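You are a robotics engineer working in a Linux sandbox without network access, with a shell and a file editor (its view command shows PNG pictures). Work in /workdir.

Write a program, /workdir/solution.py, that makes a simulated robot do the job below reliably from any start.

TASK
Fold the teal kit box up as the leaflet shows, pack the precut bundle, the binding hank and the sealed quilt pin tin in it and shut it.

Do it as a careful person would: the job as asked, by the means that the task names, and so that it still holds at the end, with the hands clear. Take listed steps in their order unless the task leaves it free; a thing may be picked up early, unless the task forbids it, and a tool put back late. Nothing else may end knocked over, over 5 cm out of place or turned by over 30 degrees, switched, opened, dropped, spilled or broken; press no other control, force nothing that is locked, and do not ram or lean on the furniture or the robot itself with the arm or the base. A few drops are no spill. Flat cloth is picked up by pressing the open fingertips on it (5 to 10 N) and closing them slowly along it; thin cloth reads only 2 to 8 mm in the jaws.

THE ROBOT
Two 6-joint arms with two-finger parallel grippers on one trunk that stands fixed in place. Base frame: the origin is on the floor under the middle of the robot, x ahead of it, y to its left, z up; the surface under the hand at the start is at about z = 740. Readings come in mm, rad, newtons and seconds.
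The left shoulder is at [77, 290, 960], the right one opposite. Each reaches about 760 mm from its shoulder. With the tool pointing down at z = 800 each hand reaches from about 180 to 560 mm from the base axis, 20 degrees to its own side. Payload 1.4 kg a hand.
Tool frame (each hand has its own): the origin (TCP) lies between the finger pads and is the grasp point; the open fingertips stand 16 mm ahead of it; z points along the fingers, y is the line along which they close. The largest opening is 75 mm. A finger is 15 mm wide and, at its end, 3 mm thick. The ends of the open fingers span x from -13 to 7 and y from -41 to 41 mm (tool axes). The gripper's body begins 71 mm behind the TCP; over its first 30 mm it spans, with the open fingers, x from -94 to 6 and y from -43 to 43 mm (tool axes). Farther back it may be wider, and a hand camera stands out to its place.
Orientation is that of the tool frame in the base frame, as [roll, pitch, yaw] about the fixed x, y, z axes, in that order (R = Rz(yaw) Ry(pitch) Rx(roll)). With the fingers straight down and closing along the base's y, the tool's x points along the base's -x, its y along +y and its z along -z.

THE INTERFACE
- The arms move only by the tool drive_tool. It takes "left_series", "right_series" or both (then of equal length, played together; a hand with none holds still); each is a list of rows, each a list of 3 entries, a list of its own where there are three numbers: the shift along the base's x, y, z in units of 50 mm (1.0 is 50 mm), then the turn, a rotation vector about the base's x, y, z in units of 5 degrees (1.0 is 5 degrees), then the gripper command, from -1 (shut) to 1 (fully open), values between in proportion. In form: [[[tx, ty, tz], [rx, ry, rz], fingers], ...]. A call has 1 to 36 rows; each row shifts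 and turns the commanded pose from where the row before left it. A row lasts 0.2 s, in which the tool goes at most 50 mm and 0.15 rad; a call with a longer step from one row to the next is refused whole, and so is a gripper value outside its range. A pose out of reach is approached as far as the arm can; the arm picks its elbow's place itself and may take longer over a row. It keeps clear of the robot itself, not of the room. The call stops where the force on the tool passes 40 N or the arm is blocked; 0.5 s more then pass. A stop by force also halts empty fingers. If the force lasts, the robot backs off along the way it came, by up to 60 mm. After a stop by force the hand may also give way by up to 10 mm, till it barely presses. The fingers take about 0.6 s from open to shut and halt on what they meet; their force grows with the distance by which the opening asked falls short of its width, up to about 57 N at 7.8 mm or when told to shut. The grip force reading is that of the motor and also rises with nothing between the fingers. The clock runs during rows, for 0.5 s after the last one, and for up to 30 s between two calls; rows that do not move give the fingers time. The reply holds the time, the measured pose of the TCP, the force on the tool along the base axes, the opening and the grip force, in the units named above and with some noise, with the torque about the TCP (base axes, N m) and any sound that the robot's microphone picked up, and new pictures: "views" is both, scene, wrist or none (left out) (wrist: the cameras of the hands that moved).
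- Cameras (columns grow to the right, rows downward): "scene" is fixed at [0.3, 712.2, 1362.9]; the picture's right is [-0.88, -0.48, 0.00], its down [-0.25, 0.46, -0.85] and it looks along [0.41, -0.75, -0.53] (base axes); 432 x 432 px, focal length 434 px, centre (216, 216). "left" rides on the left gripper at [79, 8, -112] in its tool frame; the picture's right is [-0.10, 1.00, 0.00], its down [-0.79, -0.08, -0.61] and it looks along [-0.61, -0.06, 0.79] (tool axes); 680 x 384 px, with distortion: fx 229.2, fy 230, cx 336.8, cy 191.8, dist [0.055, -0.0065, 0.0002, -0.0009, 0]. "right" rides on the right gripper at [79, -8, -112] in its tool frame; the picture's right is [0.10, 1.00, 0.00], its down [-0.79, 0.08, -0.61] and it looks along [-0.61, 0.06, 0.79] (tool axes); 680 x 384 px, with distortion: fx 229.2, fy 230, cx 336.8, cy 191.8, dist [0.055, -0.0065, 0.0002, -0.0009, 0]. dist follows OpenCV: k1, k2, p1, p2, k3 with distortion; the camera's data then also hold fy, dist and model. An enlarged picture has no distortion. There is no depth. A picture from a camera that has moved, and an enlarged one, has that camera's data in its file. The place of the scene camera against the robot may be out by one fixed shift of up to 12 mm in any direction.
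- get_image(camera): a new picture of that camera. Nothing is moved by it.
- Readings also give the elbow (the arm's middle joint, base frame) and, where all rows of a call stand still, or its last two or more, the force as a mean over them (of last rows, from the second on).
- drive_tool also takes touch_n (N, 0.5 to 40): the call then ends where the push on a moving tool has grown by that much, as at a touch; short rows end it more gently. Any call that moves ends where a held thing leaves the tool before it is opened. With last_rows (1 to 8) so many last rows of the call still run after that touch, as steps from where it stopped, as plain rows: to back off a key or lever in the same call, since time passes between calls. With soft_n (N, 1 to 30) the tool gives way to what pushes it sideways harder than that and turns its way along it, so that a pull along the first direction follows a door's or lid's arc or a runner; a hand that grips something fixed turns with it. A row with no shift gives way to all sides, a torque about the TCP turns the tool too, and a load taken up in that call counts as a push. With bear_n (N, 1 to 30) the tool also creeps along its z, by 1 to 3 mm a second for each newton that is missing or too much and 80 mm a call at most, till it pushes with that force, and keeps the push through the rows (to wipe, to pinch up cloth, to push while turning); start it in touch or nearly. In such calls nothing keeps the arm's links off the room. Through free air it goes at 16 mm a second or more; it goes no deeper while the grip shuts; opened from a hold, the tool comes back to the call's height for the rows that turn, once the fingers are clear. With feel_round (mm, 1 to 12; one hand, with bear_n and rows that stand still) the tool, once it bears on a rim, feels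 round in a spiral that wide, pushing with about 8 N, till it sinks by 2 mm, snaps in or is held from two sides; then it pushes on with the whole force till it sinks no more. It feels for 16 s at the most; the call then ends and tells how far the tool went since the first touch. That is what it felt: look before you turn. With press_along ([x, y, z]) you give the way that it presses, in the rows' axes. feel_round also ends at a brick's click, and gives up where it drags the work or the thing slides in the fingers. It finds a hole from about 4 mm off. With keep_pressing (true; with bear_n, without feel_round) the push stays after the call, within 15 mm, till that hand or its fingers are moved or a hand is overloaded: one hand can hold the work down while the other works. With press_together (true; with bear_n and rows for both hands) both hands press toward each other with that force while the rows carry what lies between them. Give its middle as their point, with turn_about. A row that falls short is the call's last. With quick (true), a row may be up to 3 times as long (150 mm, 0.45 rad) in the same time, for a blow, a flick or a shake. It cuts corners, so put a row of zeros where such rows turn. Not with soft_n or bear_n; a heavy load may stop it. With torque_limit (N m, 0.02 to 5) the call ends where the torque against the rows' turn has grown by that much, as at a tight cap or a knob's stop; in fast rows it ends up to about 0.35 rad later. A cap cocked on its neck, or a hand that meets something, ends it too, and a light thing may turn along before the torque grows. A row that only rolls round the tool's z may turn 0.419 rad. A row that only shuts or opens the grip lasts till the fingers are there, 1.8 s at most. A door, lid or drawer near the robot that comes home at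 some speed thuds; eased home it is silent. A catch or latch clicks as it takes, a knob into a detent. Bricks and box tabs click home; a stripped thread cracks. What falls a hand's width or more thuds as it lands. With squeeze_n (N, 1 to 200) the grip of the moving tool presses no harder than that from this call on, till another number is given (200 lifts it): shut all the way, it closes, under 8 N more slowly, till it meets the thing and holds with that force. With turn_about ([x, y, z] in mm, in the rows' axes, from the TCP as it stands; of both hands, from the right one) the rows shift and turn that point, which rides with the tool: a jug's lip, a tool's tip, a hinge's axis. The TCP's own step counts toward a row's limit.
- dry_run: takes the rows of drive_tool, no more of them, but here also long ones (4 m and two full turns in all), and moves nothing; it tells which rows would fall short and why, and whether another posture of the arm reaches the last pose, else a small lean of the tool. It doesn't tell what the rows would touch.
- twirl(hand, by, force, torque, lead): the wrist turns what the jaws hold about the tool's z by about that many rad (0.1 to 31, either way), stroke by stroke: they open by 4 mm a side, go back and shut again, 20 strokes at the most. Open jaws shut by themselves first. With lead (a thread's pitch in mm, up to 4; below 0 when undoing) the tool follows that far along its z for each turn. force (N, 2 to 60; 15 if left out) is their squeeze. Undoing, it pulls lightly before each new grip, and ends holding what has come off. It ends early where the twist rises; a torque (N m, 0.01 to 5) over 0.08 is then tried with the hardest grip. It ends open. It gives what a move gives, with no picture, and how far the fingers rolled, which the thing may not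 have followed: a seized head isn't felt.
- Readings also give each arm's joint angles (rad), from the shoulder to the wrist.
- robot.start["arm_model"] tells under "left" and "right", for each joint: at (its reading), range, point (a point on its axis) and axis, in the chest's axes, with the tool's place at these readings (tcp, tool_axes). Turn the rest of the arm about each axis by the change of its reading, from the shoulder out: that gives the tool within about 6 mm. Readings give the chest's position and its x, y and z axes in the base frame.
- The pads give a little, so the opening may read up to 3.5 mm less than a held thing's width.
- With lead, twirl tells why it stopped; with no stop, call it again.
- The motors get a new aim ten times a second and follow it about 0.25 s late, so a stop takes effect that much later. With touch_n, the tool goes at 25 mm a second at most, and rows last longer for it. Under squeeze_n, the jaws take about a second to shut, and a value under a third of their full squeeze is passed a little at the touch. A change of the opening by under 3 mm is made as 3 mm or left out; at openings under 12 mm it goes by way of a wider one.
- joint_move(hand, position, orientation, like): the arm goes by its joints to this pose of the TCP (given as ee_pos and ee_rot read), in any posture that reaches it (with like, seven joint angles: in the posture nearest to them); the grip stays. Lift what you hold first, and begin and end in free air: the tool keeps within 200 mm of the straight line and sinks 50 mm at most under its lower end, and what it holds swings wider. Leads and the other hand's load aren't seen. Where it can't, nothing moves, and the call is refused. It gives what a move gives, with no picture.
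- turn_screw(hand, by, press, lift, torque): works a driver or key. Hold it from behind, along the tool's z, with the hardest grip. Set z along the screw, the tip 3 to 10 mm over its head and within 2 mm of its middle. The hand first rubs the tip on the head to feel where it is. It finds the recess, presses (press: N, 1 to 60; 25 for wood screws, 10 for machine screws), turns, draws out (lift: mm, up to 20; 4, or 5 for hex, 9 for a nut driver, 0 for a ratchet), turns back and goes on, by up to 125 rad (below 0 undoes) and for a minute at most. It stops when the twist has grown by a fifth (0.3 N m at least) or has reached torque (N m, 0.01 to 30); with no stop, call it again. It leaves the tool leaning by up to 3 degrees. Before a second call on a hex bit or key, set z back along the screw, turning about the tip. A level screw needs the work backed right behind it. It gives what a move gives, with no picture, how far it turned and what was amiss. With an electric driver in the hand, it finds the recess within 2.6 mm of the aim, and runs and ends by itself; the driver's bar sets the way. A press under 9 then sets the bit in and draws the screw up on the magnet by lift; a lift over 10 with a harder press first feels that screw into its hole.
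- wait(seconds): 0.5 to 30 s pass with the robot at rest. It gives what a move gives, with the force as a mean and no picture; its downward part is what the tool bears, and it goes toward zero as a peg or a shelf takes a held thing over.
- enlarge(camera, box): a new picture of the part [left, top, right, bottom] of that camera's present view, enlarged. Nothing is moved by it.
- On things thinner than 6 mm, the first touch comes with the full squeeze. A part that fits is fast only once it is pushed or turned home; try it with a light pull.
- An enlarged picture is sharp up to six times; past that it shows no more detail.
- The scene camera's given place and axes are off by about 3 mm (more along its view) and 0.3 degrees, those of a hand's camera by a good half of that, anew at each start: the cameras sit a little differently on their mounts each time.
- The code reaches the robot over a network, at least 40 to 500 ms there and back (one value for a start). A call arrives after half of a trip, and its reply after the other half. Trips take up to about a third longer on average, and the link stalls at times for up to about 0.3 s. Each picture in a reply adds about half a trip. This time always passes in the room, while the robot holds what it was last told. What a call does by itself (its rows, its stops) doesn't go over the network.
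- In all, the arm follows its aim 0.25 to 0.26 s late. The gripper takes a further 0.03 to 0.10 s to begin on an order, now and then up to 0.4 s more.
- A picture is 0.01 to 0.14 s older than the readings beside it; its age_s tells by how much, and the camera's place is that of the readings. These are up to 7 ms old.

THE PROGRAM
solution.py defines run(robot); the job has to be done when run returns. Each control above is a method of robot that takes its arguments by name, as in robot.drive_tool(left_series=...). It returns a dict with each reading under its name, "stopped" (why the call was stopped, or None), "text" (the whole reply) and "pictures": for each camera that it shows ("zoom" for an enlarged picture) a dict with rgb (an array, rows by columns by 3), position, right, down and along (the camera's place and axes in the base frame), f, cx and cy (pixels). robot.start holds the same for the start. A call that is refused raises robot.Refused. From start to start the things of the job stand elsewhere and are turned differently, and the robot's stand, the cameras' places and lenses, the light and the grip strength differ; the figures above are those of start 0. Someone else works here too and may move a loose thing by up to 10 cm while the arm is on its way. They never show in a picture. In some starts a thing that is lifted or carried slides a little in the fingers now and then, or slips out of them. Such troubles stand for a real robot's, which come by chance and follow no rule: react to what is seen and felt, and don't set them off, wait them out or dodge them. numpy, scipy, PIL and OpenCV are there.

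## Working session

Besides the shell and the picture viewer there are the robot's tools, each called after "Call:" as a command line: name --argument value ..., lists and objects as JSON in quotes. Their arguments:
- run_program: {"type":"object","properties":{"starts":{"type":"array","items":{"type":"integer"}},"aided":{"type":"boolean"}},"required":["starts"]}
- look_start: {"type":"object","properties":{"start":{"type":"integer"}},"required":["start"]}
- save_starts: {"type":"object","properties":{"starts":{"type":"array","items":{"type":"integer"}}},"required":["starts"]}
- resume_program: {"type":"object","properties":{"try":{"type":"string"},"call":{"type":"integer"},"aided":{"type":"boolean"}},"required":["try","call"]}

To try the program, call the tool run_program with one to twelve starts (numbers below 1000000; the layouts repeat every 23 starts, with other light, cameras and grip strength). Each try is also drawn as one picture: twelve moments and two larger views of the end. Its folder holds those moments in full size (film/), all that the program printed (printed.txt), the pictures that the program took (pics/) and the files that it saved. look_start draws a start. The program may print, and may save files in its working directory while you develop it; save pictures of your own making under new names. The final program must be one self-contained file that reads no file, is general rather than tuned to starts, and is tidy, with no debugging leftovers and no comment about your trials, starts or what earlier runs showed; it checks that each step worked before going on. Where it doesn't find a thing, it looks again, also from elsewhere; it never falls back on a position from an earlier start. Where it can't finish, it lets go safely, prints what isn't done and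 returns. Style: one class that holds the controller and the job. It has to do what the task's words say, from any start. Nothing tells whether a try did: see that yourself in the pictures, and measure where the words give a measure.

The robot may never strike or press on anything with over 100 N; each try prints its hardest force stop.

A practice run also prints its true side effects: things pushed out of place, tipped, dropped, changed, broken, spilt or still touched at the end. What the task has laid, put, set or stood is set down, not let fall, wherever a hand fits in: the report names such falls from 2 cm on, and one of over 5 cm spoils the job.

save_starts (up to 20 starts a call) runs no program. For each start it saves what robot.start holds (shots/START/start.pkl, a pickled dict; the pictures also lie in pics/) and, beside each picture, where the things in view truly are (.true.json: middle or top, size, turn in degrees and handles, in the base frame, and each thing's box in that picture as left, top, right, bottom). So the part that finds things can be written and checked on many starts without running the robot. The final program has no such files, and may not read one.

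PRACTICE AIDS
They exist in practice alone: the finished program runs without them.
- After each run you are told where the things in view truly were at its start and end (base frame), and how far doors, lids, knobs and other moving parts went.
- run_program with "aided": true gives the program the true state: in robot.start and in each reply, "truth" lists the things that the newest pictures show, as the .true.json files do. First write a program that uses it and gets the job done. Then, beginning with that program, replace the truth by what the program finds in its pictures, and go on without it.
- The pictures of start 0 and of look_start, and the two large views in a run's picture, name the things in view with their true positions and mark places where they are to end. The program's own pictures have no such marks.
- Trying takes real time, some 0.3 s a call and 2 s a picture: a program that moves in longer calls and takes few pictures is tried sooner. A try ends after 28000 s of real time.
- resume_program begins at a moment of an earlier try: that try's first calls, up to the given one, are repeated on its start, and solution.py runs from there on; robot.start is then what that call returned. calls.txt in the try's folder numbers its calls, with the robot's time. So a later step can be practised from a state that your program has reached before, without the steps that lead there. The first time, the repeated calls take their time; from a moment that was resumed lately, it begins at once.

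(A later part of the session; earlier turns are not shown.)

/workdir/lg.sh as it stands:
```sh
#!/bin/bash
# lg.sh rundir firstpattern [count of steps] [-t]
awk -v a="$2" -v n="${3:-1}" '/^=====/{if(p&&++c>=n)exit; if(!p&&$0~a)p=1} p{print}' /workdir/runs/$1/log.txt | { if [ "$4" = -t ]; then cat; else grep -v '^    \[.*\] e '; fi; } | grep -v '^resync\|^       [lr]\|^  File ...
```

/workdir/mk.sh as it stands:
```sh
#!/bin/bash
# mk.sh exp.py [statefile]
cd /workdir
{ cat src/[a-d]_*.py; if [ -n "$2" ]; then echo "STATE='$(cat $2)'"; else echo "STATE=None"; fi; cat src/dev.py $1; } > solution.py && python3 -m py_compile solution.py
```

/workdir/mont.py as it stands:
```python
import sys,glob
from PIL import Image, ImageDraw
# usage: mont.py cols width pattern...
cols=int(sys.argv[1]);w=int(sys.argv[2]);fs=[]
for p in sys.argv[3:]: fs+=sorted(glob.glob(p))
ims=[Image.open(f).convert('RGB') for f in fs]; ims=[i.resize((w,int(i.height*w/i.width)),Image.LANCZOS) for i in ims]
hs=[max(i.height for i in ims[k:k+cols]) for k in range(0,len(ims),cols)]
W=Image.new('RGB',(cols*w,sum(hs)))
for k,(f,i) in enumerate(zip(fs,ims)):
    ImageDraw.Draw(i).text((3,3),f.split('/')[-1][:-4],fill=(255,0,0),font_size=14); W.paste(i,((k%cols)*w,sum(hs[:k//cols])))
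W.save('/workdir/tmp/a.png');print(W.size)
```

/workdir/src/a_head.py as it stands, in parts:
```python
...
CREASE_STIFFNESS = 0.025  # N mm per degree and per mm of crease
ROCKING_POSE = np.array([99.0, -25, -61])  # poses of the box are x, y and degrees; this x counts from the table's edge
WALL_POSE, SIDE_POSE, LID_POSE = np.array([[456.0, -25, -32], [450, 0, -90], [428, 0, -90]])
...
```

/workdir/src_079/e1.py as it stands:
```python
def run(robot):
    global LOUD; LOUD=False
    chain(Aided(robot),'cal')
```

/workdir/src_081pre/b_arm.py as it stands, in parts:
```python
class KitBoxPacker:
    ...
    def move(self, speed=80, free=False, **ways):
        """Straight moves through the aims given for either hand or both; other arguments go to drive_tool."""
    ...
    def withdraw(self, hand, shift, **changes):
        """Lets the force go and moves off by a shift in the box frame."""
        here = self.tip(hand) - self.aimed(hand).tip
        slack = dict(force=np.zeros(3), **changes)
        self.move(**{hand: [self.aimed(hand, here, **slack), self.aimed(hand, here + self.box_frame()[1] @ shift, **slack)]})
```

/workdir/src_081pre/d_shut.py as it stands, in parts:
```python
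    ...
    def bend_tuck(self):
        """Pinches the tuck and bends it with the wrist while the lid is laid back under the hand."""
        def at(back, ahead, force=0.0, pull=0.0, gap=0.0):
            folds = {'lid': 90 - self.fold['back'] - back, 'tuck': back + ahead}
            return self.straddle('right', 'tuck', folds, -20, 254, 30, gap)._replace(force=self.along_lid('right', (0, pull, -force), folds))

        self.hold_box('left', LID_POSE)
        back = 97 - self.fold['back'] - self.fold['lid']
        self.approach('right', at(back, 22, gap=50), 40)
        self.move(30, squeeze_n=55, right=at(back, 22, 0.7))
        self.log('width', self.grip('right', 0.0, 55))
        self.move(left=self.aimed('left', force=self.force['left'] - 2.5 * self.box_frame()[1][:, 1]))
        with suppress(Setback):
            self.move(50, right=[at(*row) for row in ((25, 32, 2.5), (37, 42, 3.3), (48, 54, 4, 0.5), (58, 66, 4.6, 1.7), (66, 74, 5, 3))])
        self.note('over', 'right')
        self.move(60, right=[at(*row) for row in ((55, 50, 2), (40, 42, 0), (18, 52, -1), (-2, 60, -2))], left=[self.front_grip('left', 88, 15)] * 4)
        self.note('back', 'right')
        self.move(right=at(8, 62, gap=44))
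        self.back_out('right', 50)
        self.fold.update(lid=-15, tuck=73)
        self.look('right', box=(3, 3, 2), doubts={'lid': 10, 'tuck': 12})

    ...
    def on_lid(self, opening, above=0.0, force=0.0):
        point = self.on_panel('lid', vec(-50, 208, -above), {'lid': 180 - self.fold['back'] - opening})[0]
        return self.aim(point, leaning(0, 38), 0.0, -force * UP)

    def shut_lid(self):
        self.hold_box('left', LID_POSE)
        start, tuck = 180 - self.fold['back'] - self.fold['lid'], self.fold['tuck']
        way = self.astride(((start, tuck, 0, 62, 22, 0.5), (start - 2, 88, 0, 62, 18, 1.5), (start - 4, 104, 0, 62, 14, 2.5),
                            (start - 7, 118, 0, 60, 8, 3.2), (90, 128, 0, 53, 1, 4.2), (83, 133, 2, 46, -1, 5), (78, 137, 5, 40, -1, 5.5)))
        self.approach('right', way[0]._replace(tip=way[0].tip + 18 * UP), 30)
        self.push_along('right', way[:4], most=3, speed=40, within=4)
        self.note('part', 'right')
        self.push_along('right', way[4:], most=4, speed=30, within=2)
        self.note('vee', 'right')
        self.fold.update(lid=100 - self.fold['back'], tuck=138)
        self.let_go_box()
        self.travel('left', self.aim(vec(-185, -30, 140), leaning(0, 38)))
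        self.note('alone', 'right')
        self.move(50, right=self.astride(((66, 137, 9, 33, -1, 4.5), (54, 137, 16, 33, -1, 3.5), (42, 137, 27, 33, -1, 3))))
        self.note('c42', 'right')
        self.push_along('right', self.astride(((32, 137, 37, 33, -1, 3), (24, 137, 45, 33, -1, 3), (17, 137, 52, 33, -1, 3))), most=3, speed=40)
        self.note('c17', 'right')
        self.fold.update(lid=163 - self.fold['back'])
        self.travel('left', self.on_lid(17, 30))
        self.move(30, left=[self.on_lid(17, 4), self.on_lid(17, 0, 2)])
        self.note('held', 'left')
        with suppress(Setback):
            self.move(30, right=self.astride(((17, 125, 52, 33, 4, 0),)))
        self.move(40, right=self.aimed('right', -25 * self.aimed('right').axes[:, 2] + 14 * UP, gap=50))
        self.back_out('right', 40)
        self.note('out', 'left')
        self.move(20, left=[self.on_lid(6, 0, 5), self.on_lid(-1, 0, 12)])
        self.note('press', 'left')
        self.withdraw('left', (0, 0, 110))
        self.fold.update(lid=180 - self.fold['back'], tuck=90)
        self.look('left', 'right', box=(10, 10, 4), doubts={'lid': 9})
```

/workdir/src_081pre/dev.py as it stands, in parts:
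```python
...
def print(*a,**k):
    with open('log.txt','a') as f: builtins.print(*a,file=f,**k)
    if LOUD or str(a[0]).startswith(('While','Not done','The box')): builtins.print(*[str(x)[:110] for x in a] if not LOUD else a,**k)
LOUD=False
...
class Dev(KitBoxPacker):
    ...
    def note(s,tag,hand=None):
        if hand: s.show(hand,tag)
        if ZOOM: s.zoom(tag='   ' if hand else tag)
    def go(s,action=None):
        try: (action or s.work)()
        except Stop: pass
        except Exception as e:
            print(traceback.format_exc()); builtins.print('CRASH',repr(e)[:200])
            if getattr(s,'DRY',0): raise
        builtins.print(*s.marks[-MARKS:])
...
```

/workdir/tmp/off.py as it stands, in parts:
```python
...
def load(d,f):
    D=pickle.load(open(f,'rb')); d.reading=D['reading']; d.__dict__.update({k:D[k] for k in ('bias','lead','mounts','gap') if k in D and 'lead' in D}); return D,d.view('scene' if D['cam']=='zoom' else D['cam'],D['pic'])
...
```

View /workdir/tmp/a.png

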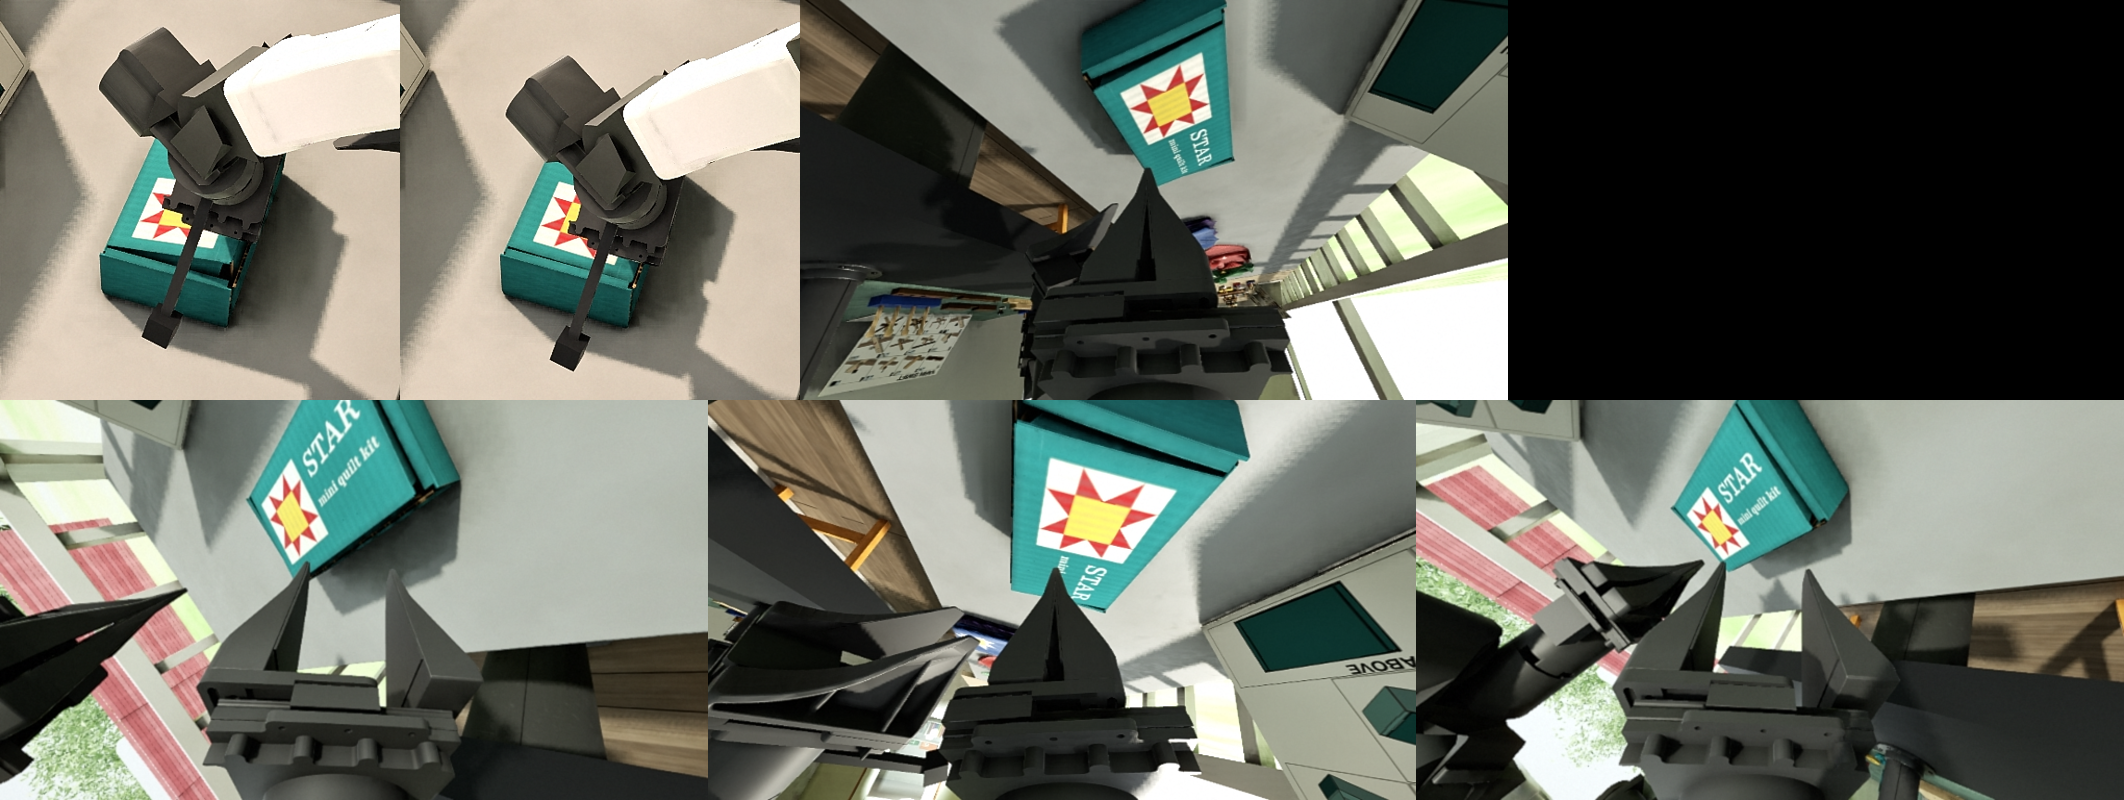

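```bash
cd /workdir; cat src/e1.py src/e3.py; tail -42 runs/080_start17/calls.txt | cut -c1-110 | head -24
```

```text
def run(robot):
    Dev(robot).go()
def run(robot):
    global TRACE
    TRACE=False
    chain(Aided(robot),'rock','front')
746 1323.6 s enlarge
747 1325.0 s drive_tool
748 1326.0 s drive_tool
749 1326.9 s drive_tool
750 1327.0 s enlarge
751 1328.5 s drive_tool
752 1329.7 s drive_tool
753 1331.3 s drive_tool
754 1335.6 s drive_tool
755 1335.7 s enlarge
756 1337.6 s drive_tool
757 1337.7 s enlarge
758 1338.8 s drive_tool
759 1339.8 s drive_tool
760 1340.8 s drive_tool
761 1341.7 s drive_tool
762 1341.7 s enlarge
763 1344.7 s drive_tool
764 1346.7 s drive_tool
765 1346.8 s enlarge
766 1347.9 s drive_tool
767 1349.5 s drive_tool
768 1350.9 s drive_tool
769 1351.0 s enlarge
```

```bash
cd /workdir; sed -n 1,271p src/b_arm.py
```

```text
class KitBoxPacker:
    def __init__(self, robot):
        self.robot = robot
        self.reading = robot.start
        self.lead = {hand: np.zeros(6) for hand in SIDE}
        self.command = {hand: self.joints(hand) for hand in SIDE}
        self.target = {hand: self.joints(hand) for hand in SIDE}
        self.gap = {hand: self.reading[hand + '_gripper_width'] for hand in SIDE}
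        self.force = {hand: np.zeros(3) for hand in SIDE}
        self.lag = {hand: np.array([-JOINT_LAG, JOINT_LAG]) for hand in SIDE}
        self.bias = {hand: np.zeros(len(BIAS_DOUBT)) for hand in SIDE}
        self.mounts = {hand: self.mount(hand) for hand in SIDE}
        self.adrift, self.gripping = set(), set()
        self.clicks = 0
        self.box = None
        self.table_edge = None
        self.clutter = np.full(MAP.shape[:2], 999, np.float32)
        self.holder = None
        self.items, self.packed = {}, []
        self.tries = Counter()
        self.fold = dict.fromkeys(PANELS, 0.0)
        self.random = np.random.default_rng(0)

    # ---------------------------------------------------------------- kinematics

    @staticmethod
    def chain(hand, q):
        """Joint places, joint axes, TCP and tool axes of the nominal arm; q may be a stack."""
        s = SIDE[hand]
        q = np.moveaxis(np.asarray(q), -1, 0)
        frame = turn(2, -s * q[0])
        place = vec(60, 300 * s, 960) + 0 * frame[..., 0]
        places, axes = [place], [-s * frame[..., 2]]
        for link, axis, sign, angle in (((20, 0, 0), 1, 1, q[1] - np.pi / 2), ((264, 0, 0), 1, 1, q[2] - np.pi / 2),
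                                        ((60, 0, -245), 1, 1, q[3]), ((0, 0, -74), 0, s, q[4] - np.pi / 2),
                                        ((0, 0, 0), 2, s, q[5])):
            place = place + frame @ link
            places.append(place)
            axes.append(sign * frame[..., axis])
            frame = frame @ turn(axis, sign * angle)
        return np.stack(places, -2), np.stack(axes, -2), place + frame @ (-44.1, 0, -166.3), frame @ DOWN

    def forward(self, hand, q, bias=None):
        """Where the fingertips truly are at these joint readings, and the tool axes."""
        bias = self.bias[hand] if bias is None else bias
        _, _, tcp, axes = self.chain(hand, q + bias[:6])
        return tcp + bias[6:9] + bias[9] * (tcp - (400, 0, 800)) + axes @ TIP, axes

    def inverse(self, hand, tip, axes):
        """The joint readings for a fingertip pose, or None where the arm does not reach it."""
        s, bias = SIDE[hand], self.bias[hand]
        tcp = tip - axes @ TIP - bias[6:9]
        wrist = tcp - bias[9] * (tcp - (400, 0, 800)) - axes @ (44.1, 0, 166.3) - (60, 300 * s, 960)
        heading = np.arctan2(wrist[1], wrist[0])
        m = turn(2, -heading) @ axes @ DOWN
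        pitch = np.arctan2(m[0, 2], m[2, 2])
        out, up = np.hypot(*wrist[:2]) - 20 + 74 * np.sin(pitch), wrist[2] + 74 * np.cos(pitch)
        upper, fore = 264, np.hypot(60, 245)
        bend = (out ** 2 + up ** 2 - upper ** 2 - fore ** 2) / (2 * upper * fore)
        if abs(bend) > 0.995:
            return None
        bend = np.arccos(bend)
        shoulder = np.pi / 2 - np.arctan2(up, out) - np.arctan2(fore * np.sin(bend), upper + fore * np.cos(bend))
        elbow = np.pi / 2 + bend - np.arctan2(245, 60)
        q = vec(-s * heading, shoulder, elbow, pitch - shoulder - elbow + np.pi,
                np.pi / 2 - s * np.arcsin(np.clip(m[1, 2], -1, 1)), s * np.arctan2(m[1, 0], m[1, 1])) - bias[:6]
        return q if self.joint_room(q) > 0.03 else None

    @staticmethod
    def joint_room(q):
        return -1 if q is None else min((q - LIMITS[:, 0]).min(), (LIMITS[:, 1] - q).min())

    def reach(self, hand, aim):
        """The joint readings for an aim; the tool is pitched by a few degrees where that brings it within reach."""
        for pitch in sorted(range(-8, 9), key=abs):
            q = self.inverse(hand, aim.tip, spin(self.natural(hand, aim.tip, 0)[:, 1] * np.radians(pitch)) @ aim.axes)
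            if q is not None:
                return q
        raise Setback(f'the {hand} hand does not reach {aim.tip.round()}')

    def jacobian(self, hand, q):
        places, axes, tcp, tool = self.chain(hand, q + self.bias[hand][:6])
        return np.cross(axes, tcp + tool @ TIP - places)

    def compliance(self, hand):
        """How far the fingertips give way, in mm per N."""
        jacobian = self.jacobian(hand, self.target[hand])
        return jacobian.T @ (jacobian / JOINT_STIFFNESS[:, None])

    def joints(self, hand):
        return np.delete(np.array(self.reading[hand + '_joint angles'], float), 2) - BACKLASH * np.sign(self.lead[hand])

    def tip(self, hand):
        return self.forward(hand, self.joints(hand))[0]

    def aimed(self, hand, shift=0.0, **changes):
        """The present aim of a hand, shifted or otherwise changed."""
        tip, axes = self.forward(hand, self.target[hand])
        return Aim(tip + shift, axes, self.gap[hand], self.force[hand])._replace(**changes)

    # ---------------------------------------------------------------- motion

    def call(self, tool, **arguments):
        reply = getattr(self.robot, tool)(**arguments)
        if 'left_joint angles' in reply:
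            self.reading = reply
        self.clicks += reply['text'].count('click')
        return reply

    def motor_aims(self, hand, path, free):
        """Joint commands for a path of (joints, gap, force), leading by the joints' friction and by the force."""
        def loaded(q, force):
            wind = self.jacobian(hand, q) @ force / JOINT_STIFFNESS
            return q + wind / max(1, (np.abs(wind) / (MOST_WIND - JOINT_LAG)).max())

        start = self.joints(hand) if free else loaded(self.target[hand], self.force[hand])
        wanted = np.array([start] + [loaded(q, force) for q, _, force in path])
        commands, heading = wanted[1:].copy(), np.zeros(6, int)
        if free:
            self.lead[hand] = np.clip(self.command[hand] - start, *self.lag[hand])
        for j in range(6):
            way = np.sign(np.diff(wanted[:, j]))
            cuts = [0] + [i for i in range(1, len(way)) if way[i] != way[i - 1]] + [len(way)]
            for a, b in zip(cuts, cuts[1:]):
                run = wanted[b, j] - wanted[a, j]
                if abs(run) > (0.0015 if j < 3 else 0.003):
                    heading[j] = np.sign(run)
                    self.lead[hand][j] = self.lag[hand][int(run > 0), j]
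                commands[a:b, j] += self.lead[hand][j]
        return np.clip(commands, LIMITS[:, 0] + 0.005, LIMITS[:, 1] - 0.005), heading

    def play(self, paths, free=False, **options):
        """Drives paths of (joints, gap, force) of equal length; free moves also teach the joints' friction."""
        plans = {hand: self.motor_aims(hand, path, free) for hand, path in paths.items()}
        rows, states = {hand: [] for hand in paths}, {hand: [] for hand in paths}
        now = {hand: self.command[hand] for hand in paths}
        for i in range(len(next(iter(paths.values())))):
            ends = {hand: self.chain(hand, np.array([now[hand], plans[hand][0][i]]))[2:] for hand in paths}
            parts = 1 + int(max(max(np.linalg.norm(p[1] - p[0]) / 45, np.linalg.norm(twist(r[1], r[0])) / 0.135)
                                for p, r in ends.values()))
            for hand, path in paths.items():
                steps = np.linspace(now[hand], plans[hand][0][i], parts + 1)
                _, _, tcp, axes = self.chain(hand, steps)
                for k in range(parts):
                    rows[hand].append([((tcp[k + 1] - tcp[k]) / 50).tolist(),
                                       (np.degrees(twist(axes[k + 1], axes[k])) / 5).tolist(),
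                                       float(np.clip(path[i][1] / 37.5 - 1, -1, 1))])
                    states[hand].append((steps[k + 1], *path[i]))
                now[hand] = steps[-1]
        count = len(next(iter(rows.values())))
        for a in range(0, count, 36):
            reply = self.call('drive_tool', **{f'{hand}_series': rows[hand][a:a + 36] for hand in rows}, **options)
            for hand in rows:
                self.command[hand], self.target[hand], self.gap[hand], self.force[hand] = states[hand][:a + 36][-1]
            if reply['stopped'] or 'out of reach' in reply['text']:
                self.resume_after_stop(rows, bool(reply['stopped']))
                reason = reply['stopped'] or 'out of reach'
                raise (Slip if 'left the tool' in reason else Setback)(f'a move was cut short ({reason})')
        if free:
            for hand, (_, heading) in plans.items():
                trail = self.command[hand] - self.joints(hand)
                for j in np.flatnonzero(heading):
                    lag = self.lag[hand][(heading[j] + 1) // 2]
                    lag[j] += 0.5 * np.clip(trail[j] - lag[j], -0.012, 0.012)

    def resume_after_stop(self, moved, both):
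        """A stop resets the commands of both hands, so a hand that was only pressing has to press anew."""
        pressing = {hand: self.aimed(hand) for hand in SIDE if both and hand not in moved and self.force[hand].any()}
        for hand in SIDE if both else moved:
            self.force[hand], self.lead[hand] = np.zeros(3), np.zeros(6)
            self.command[hand], self.target[hand] = self.joints(hand), self.joints(hand)
            self.adrift.add(hand)
        if pressing:
            self.move(**pressing)

    def move(self, speed=80, free=False, **ways):
        """Straight moves through the aims given for either hand or both; other arguments go to drive_tool."""
        options = {key: ways.pop(key) for key in list(ways) if key not in SIDE}
        ways = {hand: [self.aimed(hand)] + (way if isinstance(way, list) else [way]) for hand, way in ways.items()}
        paths = {hand: [] for hand in ways}
        for k in range(len(next(iter(ways.values()))) - 1):
            legs = {hand: (way[k], way[k + 1], twist(way[k + 1].axes, way[k].axes)) for hand, way in ways.items()}
            count = 1 + int(max(max(np.linalg.norm(b.tip - a.tip) / (0.2 * speed), np.linalg.norm(swing) / 0.1,
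                                    np.linalg.norm(b.force - a.force) / 4, abs(b.gap - a.gap) / 8) for a, b, swing in legs.values()))
            for hand, (a, b, swing) in legs.items():
                for t in np.arange(1, count + 1) / count:
                    q = self.reach(hand, a._replace(tip=a.tip + t * (b.tip - a.tip), axes=spin(t * swing) @ a.axes))
                    paths[hand].append((q, a.gap + t * (b.gap - a.gap), a.force + t * (b.force - a.force)))
        self.play(paths, free, **options)

    def grip(self, hand, gap, squeeze=20):
        """Opens or shuts the fingers on the spot and gives the opening that they come to."""
        row = [[0, 0, 0], [0, 0, 0], gap / 37.5 - 1]
        self.gap[hand] = gap
        (self.gripping.discard if gap else self.gripping.add)(hand)
        return self.call('drive_tool', **{f'{hand}_series': [row, row]}, squeeze_n=squeeze)[hand + '_gripper_width']

    def settle(self, hand, within=1.2):
        """Takes out what is left of the lag of a hand that is in free air."""
        for _ in range(2):
            if np.linalg.norm(self.tip(hand) - self.aimed(hand).tip) > within:
                self.move(free=True, **{hand: self.aimed(hand)})

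    def push_along(self, hand, stations, most=6.0, speed=60, within=2.5):
        """Follows aims that each carry an expected force, and adds to it where the hand falls behind."""
        extra, offset = 0.0, np.zeros(3)
        for aim in stations + stations[-1:] * 3:
            way = unit(aim.force)
            with suppress(Slip):
                self.move(speed, **{hand: aim._replace(tip=aim.tip + offset, force=aim.force + extra * way)})
            error, give = aim.tip - self.tip(hand), self.compliance(hand) @ way
            self.trace(hand, aim, extra, offset)
            if aim is stations[-1] and abs(error @ way) < within:
                break
            more = error @ way / (way @ give)
            extra = np.clip(extra + 0.8 * more, -0.9 * np.linalg.norm(aim.force), most)
            offset = np.clip(offset + 0.6 * (error - more * give), -10, 10)

    # ---------------------------------------------------------------- the box and the room

    def box_frame(self, box=None):
        x, y, yaw = self.box if box is None else box
        return vec(x, y, TABLE), turn(2, np.radians(yaw))

    def panel_frames(self, folds=None):
        """For each panel the rotation and shift that take its flat outline to its place in the box frame."""
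        angles, frames = self.fold | (folds or {}), {}
        swings = spin(np.radians([(panel.axis[0] * angles[name], panel.axis[1] * angles[name], 0) for name, panel in PANELS.items()]))
        for (name, panel), swing in zip(PANELS.items(), swings):
            hinge = vec(*panel.hinge, 1.5)
            axes, shift = frames.get(panel.parent, (np.eye(3), 0))
            frames[name] = axes @ swing, axes @ (hinge - swing @ hinge) + shift
        return frames

    def on_panel(self, name, point, folds=None):
        """A point of the flat blank, and the inner face's normal there, in the box frame."""
        axes, shift = self.panel_frames(folds)[name]
        return axes @ point + shift, axes[:, 2]

    def aim(self, point, axes, gap=0.0, force=(0, 0, 0)):
        """An aim given in the box frame."""
        origin, frame = self.box_frame()
        return Aim(origin + frame @ point, frame @ axes, gap, frame @ np.array(force, float))

    def in_box(self, point):
        origin, frame = self.box_frame()
        return (point - origin) @ frame

    def spheres(self, hand, q, gap):
        """Spheres that cover a hand and its arm, for a stack of joint readings: centres and radii."""
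        cover = [(x, y, -91, 22) for x in (-82, -48, -15) for y in (-25, 0, 25)]
        cover += [(-44, 0, -125, 32), (-44, 0, -160, 32), (-44, 0, -195, 34), (79, 0, -128, 23)]
        cover += [(x, 0, -135, 14) for x in (0, 25, 50)]
        for x, z, radius in ((0, -4, 5), (-4, -15, 9), (-2, -30, 8), (-20, -28, 8), (-2, -46, 10), (-22, -46, 12),
                             (-42, -46, 8), (-3, -63, 12), (-30, -64, 12), (-58, -62, 10), (-78, -66, 8), (-96, -70, 8)):
            cover += [(x, s * (gap / 2 + radius / 2), z, radius) for s in (1, -1)]
        cover = np.array(cover, float)
        tip, axes = self.forward(hand, q)
        places, joint_axes = self.chain(hand, q + self.bias[hand][:6])[:2]
        motor = places[:, 4] + 68 * SIDE[hand] * joint_axes[:, 4]
        forearm = places[:, 3] - places[:, 2]
        elbow = places[:, 2] + 0.05 * forearm - 0.2 * np.cross(joint_axes[:, 2], forearm)
        along = np.linspace(0, 1, 7)[:, None]
        links = [a[:, None] * (1 - part) + b[:, None] * part for a, b, part in (
            (places[:, 1], places[:, 2], along), (elbow, places[:, 3], along),
            (places[:, 3], places[:, 4], along[::3]), (places[:, 3], motor, along[2::2]))]
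        return (np.concatenate([tip[:, None] + cover[:, :3] @ np.swapaxes(axes, 1, 2)] + links, 1),
                np.r_[cover[:, 3], np.repeat([44, 38, 35, 40], [7, 7, 3, 3])])
```

```bash
cd /workdir; cat > tmp/fin.py <<'E'
import pickle,glob,sys
def abbr(n): return ''.join(w[0] for w in n.split()) if ' ' in n else n
for r in sys.argv[1:]:
    f=sorted(glob.glob(f'/workdir/runs/{r}/p*.pkl'))[-1]; D=pickle.load(open(f,'rb')); print(r,' '.join(f'{abbr(k)}={v:.0f}' for k,v in D['tfold'].items()))
E
python3 tmp/fin.py 080_start17 080_start14 080_start9; for s in 17 14 9; do ./lg.sh 080_start$s 'fold the tuck' 1 | grep -v moved; done; sed -n 272,400p src/b_arm.py
```

```text
080_start17 base=0 front=88 back=91 lid=83 tuck=96 lfe=90 lbe=90 lw=93 lo=90 lt=80 li=99 rfe=90 rbe=90 rw=93 ro=90 rt=78 ri=101
080_start14 base=0 front=89 back=91 lid=91 tuck=89 lfe=90 lbe=90 lw=92 lo=90 lt=88 li=91 rfe=90 rbe=90 rw=92 ro=90 rt=81 ri=98
080_start9 base=0 front=89 back=91 lid=91 tuck=89 lfe=90 lbe=90 lw=95 lo=90 lt=89 li=91 rfe=90 rbe=90 rw=95 ro=90 rt=87 ri=92
===== fold the tuck @714 t=1254 p151
 seen 192 225 [2.1 1.8 0.4 1.3 1.7 7.2] []
look p152 [434.3 9.5 -89.3] [1.3 -0.5 -1.3] back=88/90 lid=-6/-9 lbe=84/90 lw=87/93 lt=92/80 rw=128/93 rt=100/78 ri=80/101
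width 2.2
over r p=[22 148 111] err=[2.3 3.2 -0.9] F=[0 4.8 -3.3] w=2.0
 p153 [433 9 -88] back=84 lid=-59 tuck=139 rw=93
back r p=[20 39 185] err=[-0.4 0.4 0.2] F=[-0 -2 -0.1] w=2.0
 p154 [432 9 -89] back=91 lid=-2 tuck=61
 seen 208 273 [1.9 1.5 0.4 1.6 1.1] ['lid']
 seen 298 364 [1.6 1.3 0.3 1.9 1.2] []
look p156 [435 7.8 -89.4] [3 -1.2 -0.4] lid=-11/-14 tuck=77/72 lw=99/93 lt=92/80 rt=85/78 ri=85/101
===== fold the tuck @717 t=1214 p154
width 3.7
over r p=[22 149 115] err=[2.1 6.1 2.2] F=[0 4.8 -3.3] w=2.0
 p155 [433 -13 -90] back=86 lid=-59 tuck=137 rw=92
back r p=[18 36 187] err=[-2.1 -0.7 1.5] F=[0 -2 -0.1] w=2.0
 p156 [432 -13 -90] 1 back=91 lid=0 tuck=57
 seen 198 214 [1.8 1.6 0.4 2.6 1.2] []
look p157 [433 1.6 -89.4] [0 14.6 0.6] lid=-10/-12 tuck=68/68 lbe=80/90 rt=96/81 ri=92/98
===== fold the tuck @693 t=1338 p147
width 3.2
over r p=[24 148 107] err=[3.8 4.4 -5 ] F=[0 4.8 -3.3] w=2.8
 p148 [431 1 -90] back=86 lid=-64 tuck=140 rw=95
back r p=[20 36 185] err=[0.2 -1.4 -0.2] F=[0 -2 -0.1] w=2.8
 p149 [431 1 -90] 1 front=89 back=91 lid=-1 tuck=60
 seen 223 250 [1.9 1.5 0.3 2 0.9] []
look p150 [440 0.5 -89.8] [9 -0.5 0.2] lid=-12/-14 tuck=68/69 lbe=84/90 li=100/91 rt=92/87 ri=87/92
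    def room_at(self, points):
        """How far points are, seen from above, from the things on the table that are no part of the job."""
        return sample(self.clutter, (points[..., :2] - MAP[0, 0, :2]) / 5, 999)

    def clearances(self, hand, q, gap):
        """For a stack of joint readings, each sphere's room to the box, to the furniture and to the other arm."""
        centres, radii = self.spheres(hand, q, gap)
        x, y, z = np.moveaxis(centres, -1, 0)
        stand = np.maximum((self.table_edge or 225) + 465 - x, z - 1100)
        pole = np.hypot(x, y) - 90
        platform = np.maximum(x - 190, z - 880)
        clutter = np.maximum(self.room_at(centres), z - TABLE - 100)
        furniture = np.minimum.reduce([z - TABLE - 18, stand, pole, clutter, np.where(radii == 44, 99, platform)])
        card = np.full(x.shape, 200.0)
        if self.box is not None:
            local = self.in_box(centres)
            for name, (axes, shift) in self.panel_frames().items():
                outline = PANELS[name].outline
                flat = (local - shift) @ axes
                beyond = np.maximum(np.maximum(vec(*outline.min(0), 0) - flat, flat - vec(*outline.max(0), 3)), 0)
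                card = np.minimum(card, np.linalg.norm(beyond, axis=-1))
        other, sizes = self.spheres(OTHER[hand], self.target[OTHER[hand]][None], self.gap[OTHER[hand]])
        squares = (centres ** 2).sum(-1)[..., None] + (other[0] ** 2).sum(-1) - 2 * centres @ other[0].T
        arm = (np.sqrt(np.maximum(squares, 0)) - sizes).min(-1) - 22
        return np.stack([card, furniture, arm], 1) - radii

    def way_out(self, hand, q, gap):
        """Small steps that lead from a posture into free air."""
        steps = [q]
        while len(steps) < 30 and (self.clearances(hand, steps[-1][None], gap).min(2) < (34, 24, 24)).any():
            tries = steps[-1:]
            for size in (1, 0.3):
                tries = tries[0] - steps[-1] + size * 5 * self.random.normal(size=(70, 6)) / LEVER
                tries = steps[-1] + tries * 12 / np.linalg.norm(tries * LEVER, axis=1)[:, None]
                tries = np.clip(tries, LIMITS[:, 0] + 0.04, LIMITS[:, 1] - 0.04)
                tries = tries[np.argsort(np.exp(-self.clearances(hand, tries, gap) / 7).sum((1, 2)))]
            steps.append(tries[0])
        return steps

    def route(self, hand, goal, gap):
        """A short joint path to the goal that keeps clear of everything."""
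        def sampled(corners, step):
            return np.concatenate([np.linspace(a, b, 2 + int(np.linalg.norm((b - a) * LEVER) / step))[1:]
                                   for a, b in zip(corners, corners[1:])])

        def is_clear(*corners):
            ends = [(q, self.clearances(hand, q[None], gap).min(2) - 1) for q in (corners[0], corners[-1])]
            for step in (70, 14):
                q = sampled(corners, step)
                needs = [room + 0.15 * np.linalg.norm((q - end) * LEVER, axis=1)[:, None] for end, room in ends]
                if (self.clearances(hand, q, gap).min(2) < np.minimum(np.minimum(*needs), (24, 14, 14))).any():
                    return False
            return True

        def paced(*corners):
            q = sampled(corners, 6)
            room = minimum_filter1d(self.clearances(hand, q, gap)[:, 0].min(1), 15)
            rows = np.cumsum(np.linalg.norm(np.diff(q, axis=0, prepend=[corners[0]]) * LEVER, axis=1) / np.clip(0.6 * room, 11, 42))
            return q[np.searchsorted(rows, np.linspace(0, rows[-1], 2 + int(rows[-1]))[1:])]

        if is_clear(self.target[hand], goal):
            return paced(self.target[hand], goal)
        out, back = self.way_out(hand, self.target[hand], gap), self.way_out(hand, goal, gap)[::-1]
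        places = self.random.uniform((240, -50, 830), (520, 400, 1040), (200, 3)) * (1, SIDE[hand], 1)
        stops = [self.inverse(hand, place, self.natural(hand, place, *self.random.uniform((0, -90), (55, 90)))) for place in places]
        stops = [q for q in stops if q is not None]
        detours = [[]] + [[q] for q in stops] + [[a, b] for a in stops[:25] for b in stops[25:50]]
        detours.sort(key=lambda via: np.linalg.norm(np.diff([out[-1], *via, back[0]], axis=0) * LEVER, axis=1).sum())
        for via in detours:
            if is_clear(out[-1], *via, back[0]):
                return paced(*out, *via, *back)
        raise Setback(f'no clear way for the {hand} hand')

    def travel(self, hand, aim):
        """Goes to an aim in free air round whatever is in the way."""
        goal, other = self.reach(hand, aim), OTHER[hand]
        if self.clearances(hand, goal[None], aim.gap)[0, 2].min() < 0 and not (self.force[other].any() or other in self.gripping):
            self.park(other)
        path = self.route(hand, goal, max(aim.gap, self.reading[hand + '_gripper_width']))
        self.play({hand: [(q, aim.gap, np.zeros(3)) for q in [*path, path[-1], path[-1]]]}, free=True)
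        if (np.abs(self.command[hand] - self.joints(hand)) > JOINT_LAG + 0.015).any() or hand in self.adrift:
            self.log('resync', hand, (self.command[hand] - self.joints(hand)) * 1000)
            self.resume_exactly(hand)
            self.log('      ', hand, (self.command[hand] - self.joints(hand)) * 1000)

    def resume_exactly(self, hand):
        """Rows are relative, so stops leave the robot's own command a little off; this sets it anew, in free air."""
        _, _, tcp, axes = self.chain(hand, self.command[hand])
        with suppress(self.robot.Refused):
            self.call('joint_move', hand=hand, position=tcp.tolist(), like=np.insert(self.command[hand], 2, 0).tolist(),
                      orientation=Rotation.from_matrix(axes).as_euler('xyz').tolist())
            self.adrift.discard(hand)

    @staticmethod
    def natural(hand, point, lean, roll=0):
        """Tool axes that point away from the hand's own shoulder."""
        return leaning(np.degrees(np.arctan2(point[1] - 300 * SIDE[hand], point[0] - 60)), lean, roll)

    def steep(self, hand, point, least=0, roll=0):
        """Tool axes that are about as upright as the reach allows."""
        far = np.hypot(point[0] - 60, point[1] - 300 * SIDE[hand])
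        return self.natural(hand, point, max(least, np.interp(far, (330, 480, 600, 700), (0, 16, 38, 60))), roll)

    def park(self, hand):
        """Takes a hand to its own side, from where its camera overlooks the table."""
        self.travel(hand, Aim(vec(330, 300 * SIDE[hand], 920), leaning(-50 * SIDE[hand], 0), 0.0, np.zeros(3)))

    def approach(self, hand, aim, way=25.0):
        """Comes to an aim in free air along the fingers."""
        aim = aim._replace(force=np.zeros(3))
        self.travel(hand, aim._replace(tip=aim.tip - way * aim.axes[:, 2]))
        self.move(50, free=True, **{hand: aim})
        self.settle(hand)

    def back_out(self, hand, way=35.0):
        self.withdraw(hand, -way * self.aimed(hand).axes[:, 2] @ self.box_frame()[1])

    def withdraw(self, hand, shift, **changes):
        """Lets the force go and moves off by a shift in the box frame."""
        here = self.tip(hand) - self.aimed(hand).tip
        slack = dict(force=np.zeros(3), **changes)
        self.move(**{hand: [self.aimed(hand, here, **slack), self.aimed(hand, here + self.box_frame()[1] @ shift, **slack)]})
```

```bash
cd /workdir
python3 - <<'E'
p='src/d_shut.py'; s=open(p).read()
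s=s.replace("(58, 66, 4.6, 1.7), (66, 74, 5, 3))])","(58, 66, 4.6, 1.7), (TUCK_FOLD / 2 - 4, TUCK_FOLD / 2 + 4, 4.8, 2.5))])")
s=s.replace("self.fold.update(lid=-15, tuck=73)","self.fold.update(lid=-13, tuck=66)")
s=s.replace("(90, 128, 0, 53, 1, 4.2), (83, 133, 2, 46, -1, 5), (78, 137, 5, 40, -1, 5.5)))","(90, 124, 0, 53, 1, 4.2), (83, 128, 2, 46, -1, 5), (78, TUCK_FOLD, 5, 40, -1, 5.5)))")
s=s.replace(", 137, ",", TUCK_FOLD, ").replace("tuck=138","tuck=TUCK_FOLD")
s=s.replace('''        self.note('out', 'left')
        self.move(20, left=[self.on_lid(6, 0, 5), self.on_lid(-1, 0, 12)])
        self.note('press', 'left')
        self.withdraw('left', (0, 0, 110))
''','''        self.note('out', 'left')
        self.press_home()

    def press_home(self):
        self.move(20, left=[self.on_lid(6, 0, 5), self.on_lid(-1, 0, 12)])
        self.note('press', 'left')
        self.move(10, left=[self.on_lid(-1, 0, 2), self.on_lid(5)])
        self.withdraw('left', (0, 0, 100))
        self.note('off', 'left')
''')
open(p,'w').write(s)
p='src/a_head.py'; s=open(p).read()
s=s.replace("ROCKING_POSE = ","TUCK_FOLD = 131  # degrees; folded farther, the tuck does not spring against the front wall hard enough to hold the lid\nROCKING_POSE = ",1)
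open(p,'w').write(s)
E
cat > src/e4.py <<'E'
def run(robot):
    global LOUD,TRACE
    TRACE=False
    Dev(robot).go()
E
./mk.sh src/e4.py runs/080_start17/state_714.txt
```

```text
(no output)
```

Call:
resume_program --try "080_start17" --call 714 --aided true

```text
start 17: the program ran to its end; ended at 1447 s after 88 calls; force stops 0; side effects: none; picture: runs/081_start17/film.png
truly, at the start (base frame, mm): teal kit box middle [351.0, 81.0, 741.0], turned -112.0 degrees; precut bundle middle [540.0, -211.0, 749.0], turned -17.0 degrees; teal kit box inside top [354.0, 79.0, 743.0], turned -112.0 degrees; binding hank middle [369.0, 431.0, 748.0], turned 140.0 degrees; sealed quilt pin tin middle [334.0, -304.0, 748.0], turned -49.0 degrees; teal kit box right inner wall middle [280.0, -97.0, 741.0], turned to 0.0 degrees (shut 90.0, open 0.0); teal kit box right wall top middle [291.0, -68.0, 741.0], turned to 0.0 degrees (shut 90.0, open 0.0); teal kit box right outer wall middle [303.0, -38.0, 741.0], turned to -0.0 degrees (shut 90.0, open 0.0); teal kit box right back ear middle [386.0, -64.0, 741.0], turned to 0.0 degrees (shut 90.0, open 0.0); teal kit box front wall middle [269.0, 113.0, 741.0], turned to 0.0 degrees (shut 90.0, open 0.0); teal kit box left front ear middle [315.0, 225.0, 741.0], turned to -0.0 degrees (shut 90.0, open 0.0); teal kit box right front ear middle [225.0, 0.0, 741.0], turned to -0.0 degrees (shut 90.0, open 0.0); teal kit box left outer wall middle [398.0, 199.0, 741.0], turned to -0.0 degrees (shut 90.0, open 0.0); teal kit box right lid wing middle [474.0, -85.0, 741.0], turned to 0.0 degrees (shut 90.0, open 0.0); teal kit box left wall top middle [410.0, 229.0, 741.0], turned to 0.0 degrees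 (shut 90.0, open 0.0); teal kit box back wall middle [433.0, 48.0, 741.0], turned to -0.0 degrees (shut 90.0, open 0.0)
truly, at the end (base frame, mm): teal kit box middle [362.0, 12.0, 741.0], turned -108.0 degrees; precut bundle middle [360.0, -22.0, 752.0], turned -108.0 degrees; teal kit box inside top [365.0, 11.0, 743.0], turned -108.0 degrees; binding hank middle [385.0, 54.0, 751.0], turned 73.0 degrees; teal kit box left lid wing middle [387.0, 94.0, 821.0], turned to 92.8 degrees (shut 90.0, open 0.0); teal kit box left wall top middle [391.0, 103.0, 800.0], turned to 80.2 degrees (shut 90.0, open 0.0); teal kit box right lid wing middle [335.0, -69.0, 821.0], turned to 92.5 degrees (shut 90.0, open 0.0); teal kit box right wall top middle [333.0, -78.0, 800.0], turned to 78.2 degrees (shut 90.0, open 0.0); folded t-shirt middle [380.0, -495.0, 771.0], turned -89.0 degrees; teal kit box left outer wall middle [392.0, 106.0, 771.0], turned to 89.6 degrees (shut 90.0, open 0.0); teal kit box left inner wall middle [389.0, 99.0, 772.0], turned to 99.0 degrees (shut 90.0, open 0.0); folded t-shirt middle [383.0, -491.0, 750.0], turned -91.0 degrees; teal kit box right outer wall middle [332.0, -82.0, 771.0], turned to 89.6 degrees (shut 90.0, open 0.0); teal kit box tuck flap middle [309.0, 29.0, 868.0], turned to 52.9 degrees (shut 90.0, open 0.0); teal kit box lid middle [375.0, 8.0, 837.0], turned to 48.4 degrees (shut 90.0, open 0.0); teal kit box front wall middle [305.0, 30.0, 770.0], turned to 89.6 degrees (shut 90.0, open 0.0)
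truly, parts that move: teal kit box right inner wall turns from 90 (shut) to 0 (open) degrees: 0 at the start, 0 to 110.2 on the way, 101 at the end; teal kit box right wall top turns from 90 (shut) to 0 (open) degrees: 0 at the start, 0 to 89.7 on the way, 78.2 at the end; teal kit box right outer wall turns from 90 (shut) to 0 (open) degrees: -0 at the start, -0 to 90.6 on the way, 89.6 at the end; teal kit box right back ear turns from 90 (shut) to 0 (open) degrees: 0 at the start, -76.7 to 172 on the way, 89.5 at the end; teal kit box front wall turns from 90 (shut) to 0 (open) degrees: 0 at the start, -2.9 to 146 on the way, 89.6 at the end; teal kit box left front ear turns from 90 (shut) to 0 (open) degrees: -0 at the start, -24.9 to 161.2 on the way, 89.5 at the end; teal kit box right front ear turns from 90 (shut) to 0 (open) degrees: -0 at the start, -24.9 to 171.5 on the way, 89.5 at the end; teal kit box left outer wall turns from 90 (shut) to 0 (open) degrees: -0 at the start, -1.7 to 90.5 on the way, 89.6 at the end
The box is folded, packed and shut.
ft@714 sl@733
```

```bash
cd /workdir; ./lg.sh 081_start17 'fold the tuck' 3 | grep -v moved; python3 mont.py 5 380 'runs/081_start17/p*_zoom.png'
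```

```text
===== fold the tuck @714 t=1254 p151
 seen 216 253 [2.1 1.7 0.4 1.3 1.8 1 ] []
look p152 [433.8 9.8 -89.3] [1.8 0.8 -0.3] back=87/90 lid=-6/-9 lbe=84/90 lt=92/80 rw=97/93 rt=101/78 ri=81/101
width 2.2
over r p=[23 145 121] err=[2.7 2.3 -1.5] F=[-0 4.5 -3 ] w=2.0
 p153 [432 8 -89] front=87 back=84 lid=-54 tuck=130 lfe=90 lbe=90 lw=93 lo=90 lt=80 li=99 rfe=90? rbe=90? rw=93 ro=90? rt=78? ri=101?
back r p=[20 39 185] err=[-0.3 -0.6 -0.1] F=[0 -2 -0.1] w=2.0
 p154 [432 8 -89] back=91 lid=-1 tuck=60
 seen 224 262 [1.8 1.6 0.4 1.4 0.8] []
look p155 [433.9 8.7 -89.3] [1.9 0.7 -0.3] lid=-9/-13 tuck=69/67 lbe=84/90 lt=92/80 rt=101/78 ri=81/101
===== shut the lid @733 t=1291 p155
part r p=[23 54 161] err=[-0.3 2.6 -4 ] F=[0 0 -0.3] w=44.2
 p156 [432 9 -89] 2 lid=15 tuck=67
vee r p=[22 36 147] err=[3.9 17.8 0.1] F=[0 0 -0.6] w=32.0
 p157 [431 8 -89] 3 front=89 lid=22 tuck=62
alone r p=[19 33 149] err=[0.7 15.2 2.1] F=[0 0 -0.6] w=32.1
 p158 [409 15 -98] lid=12 tuck=52
c42 r p=[29 -19 101] err=[7.1 -5.7 -7.3] F=[0 0 -3] w=32.0
 p159 [372 15 -105] lid=37
c17 r p=[20 -23 80] err=[6.1 11.9 7.5] F=[0 0 -5.6] w=31.5
 p160 [370 16 -105] lid=73
held l p=[-55 -30 79] err=[-5.2 -4.9 -8.5] F=[0 0 -2] w=0.0
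 p161 [370 16 -105] 
out l p=[-52 -24 81] err=[-1.6 1.6 -7 ] F=[0 0 -2] w=0.0
 p162 [362 12 -108] lid=62
press l p=[-51 -18 64] err=[-0.8 11.9 4.1] F=[0 0 -12] w=0.0
 p163 [362 12 -108] lid=85
off l p=[-41 -12 181] err=[3.1 4.4 2.9] F=[0 0 0] w=0.0
 p164 [362 12 -108] lid=58
 seen 284 370 [1.4 1.4 0.2 3.9] []
 seen 530 804 [1.1 1 0.2 1.3] []
 seen 831 1250 [0.9 0.8 0.2 1.2] []
 seen 1081 1640 [0.8 0.7 0.1 0.7] []
look p172 [363.2 11.1 -108.1] [1.2 -0.9 -0.1] lid=86/48 tuck=90/53 lbe=84/90 lt=93/80 rt=101/78 ri=81/101
The box is folded, packed and shut.
(1900, 1140)
```

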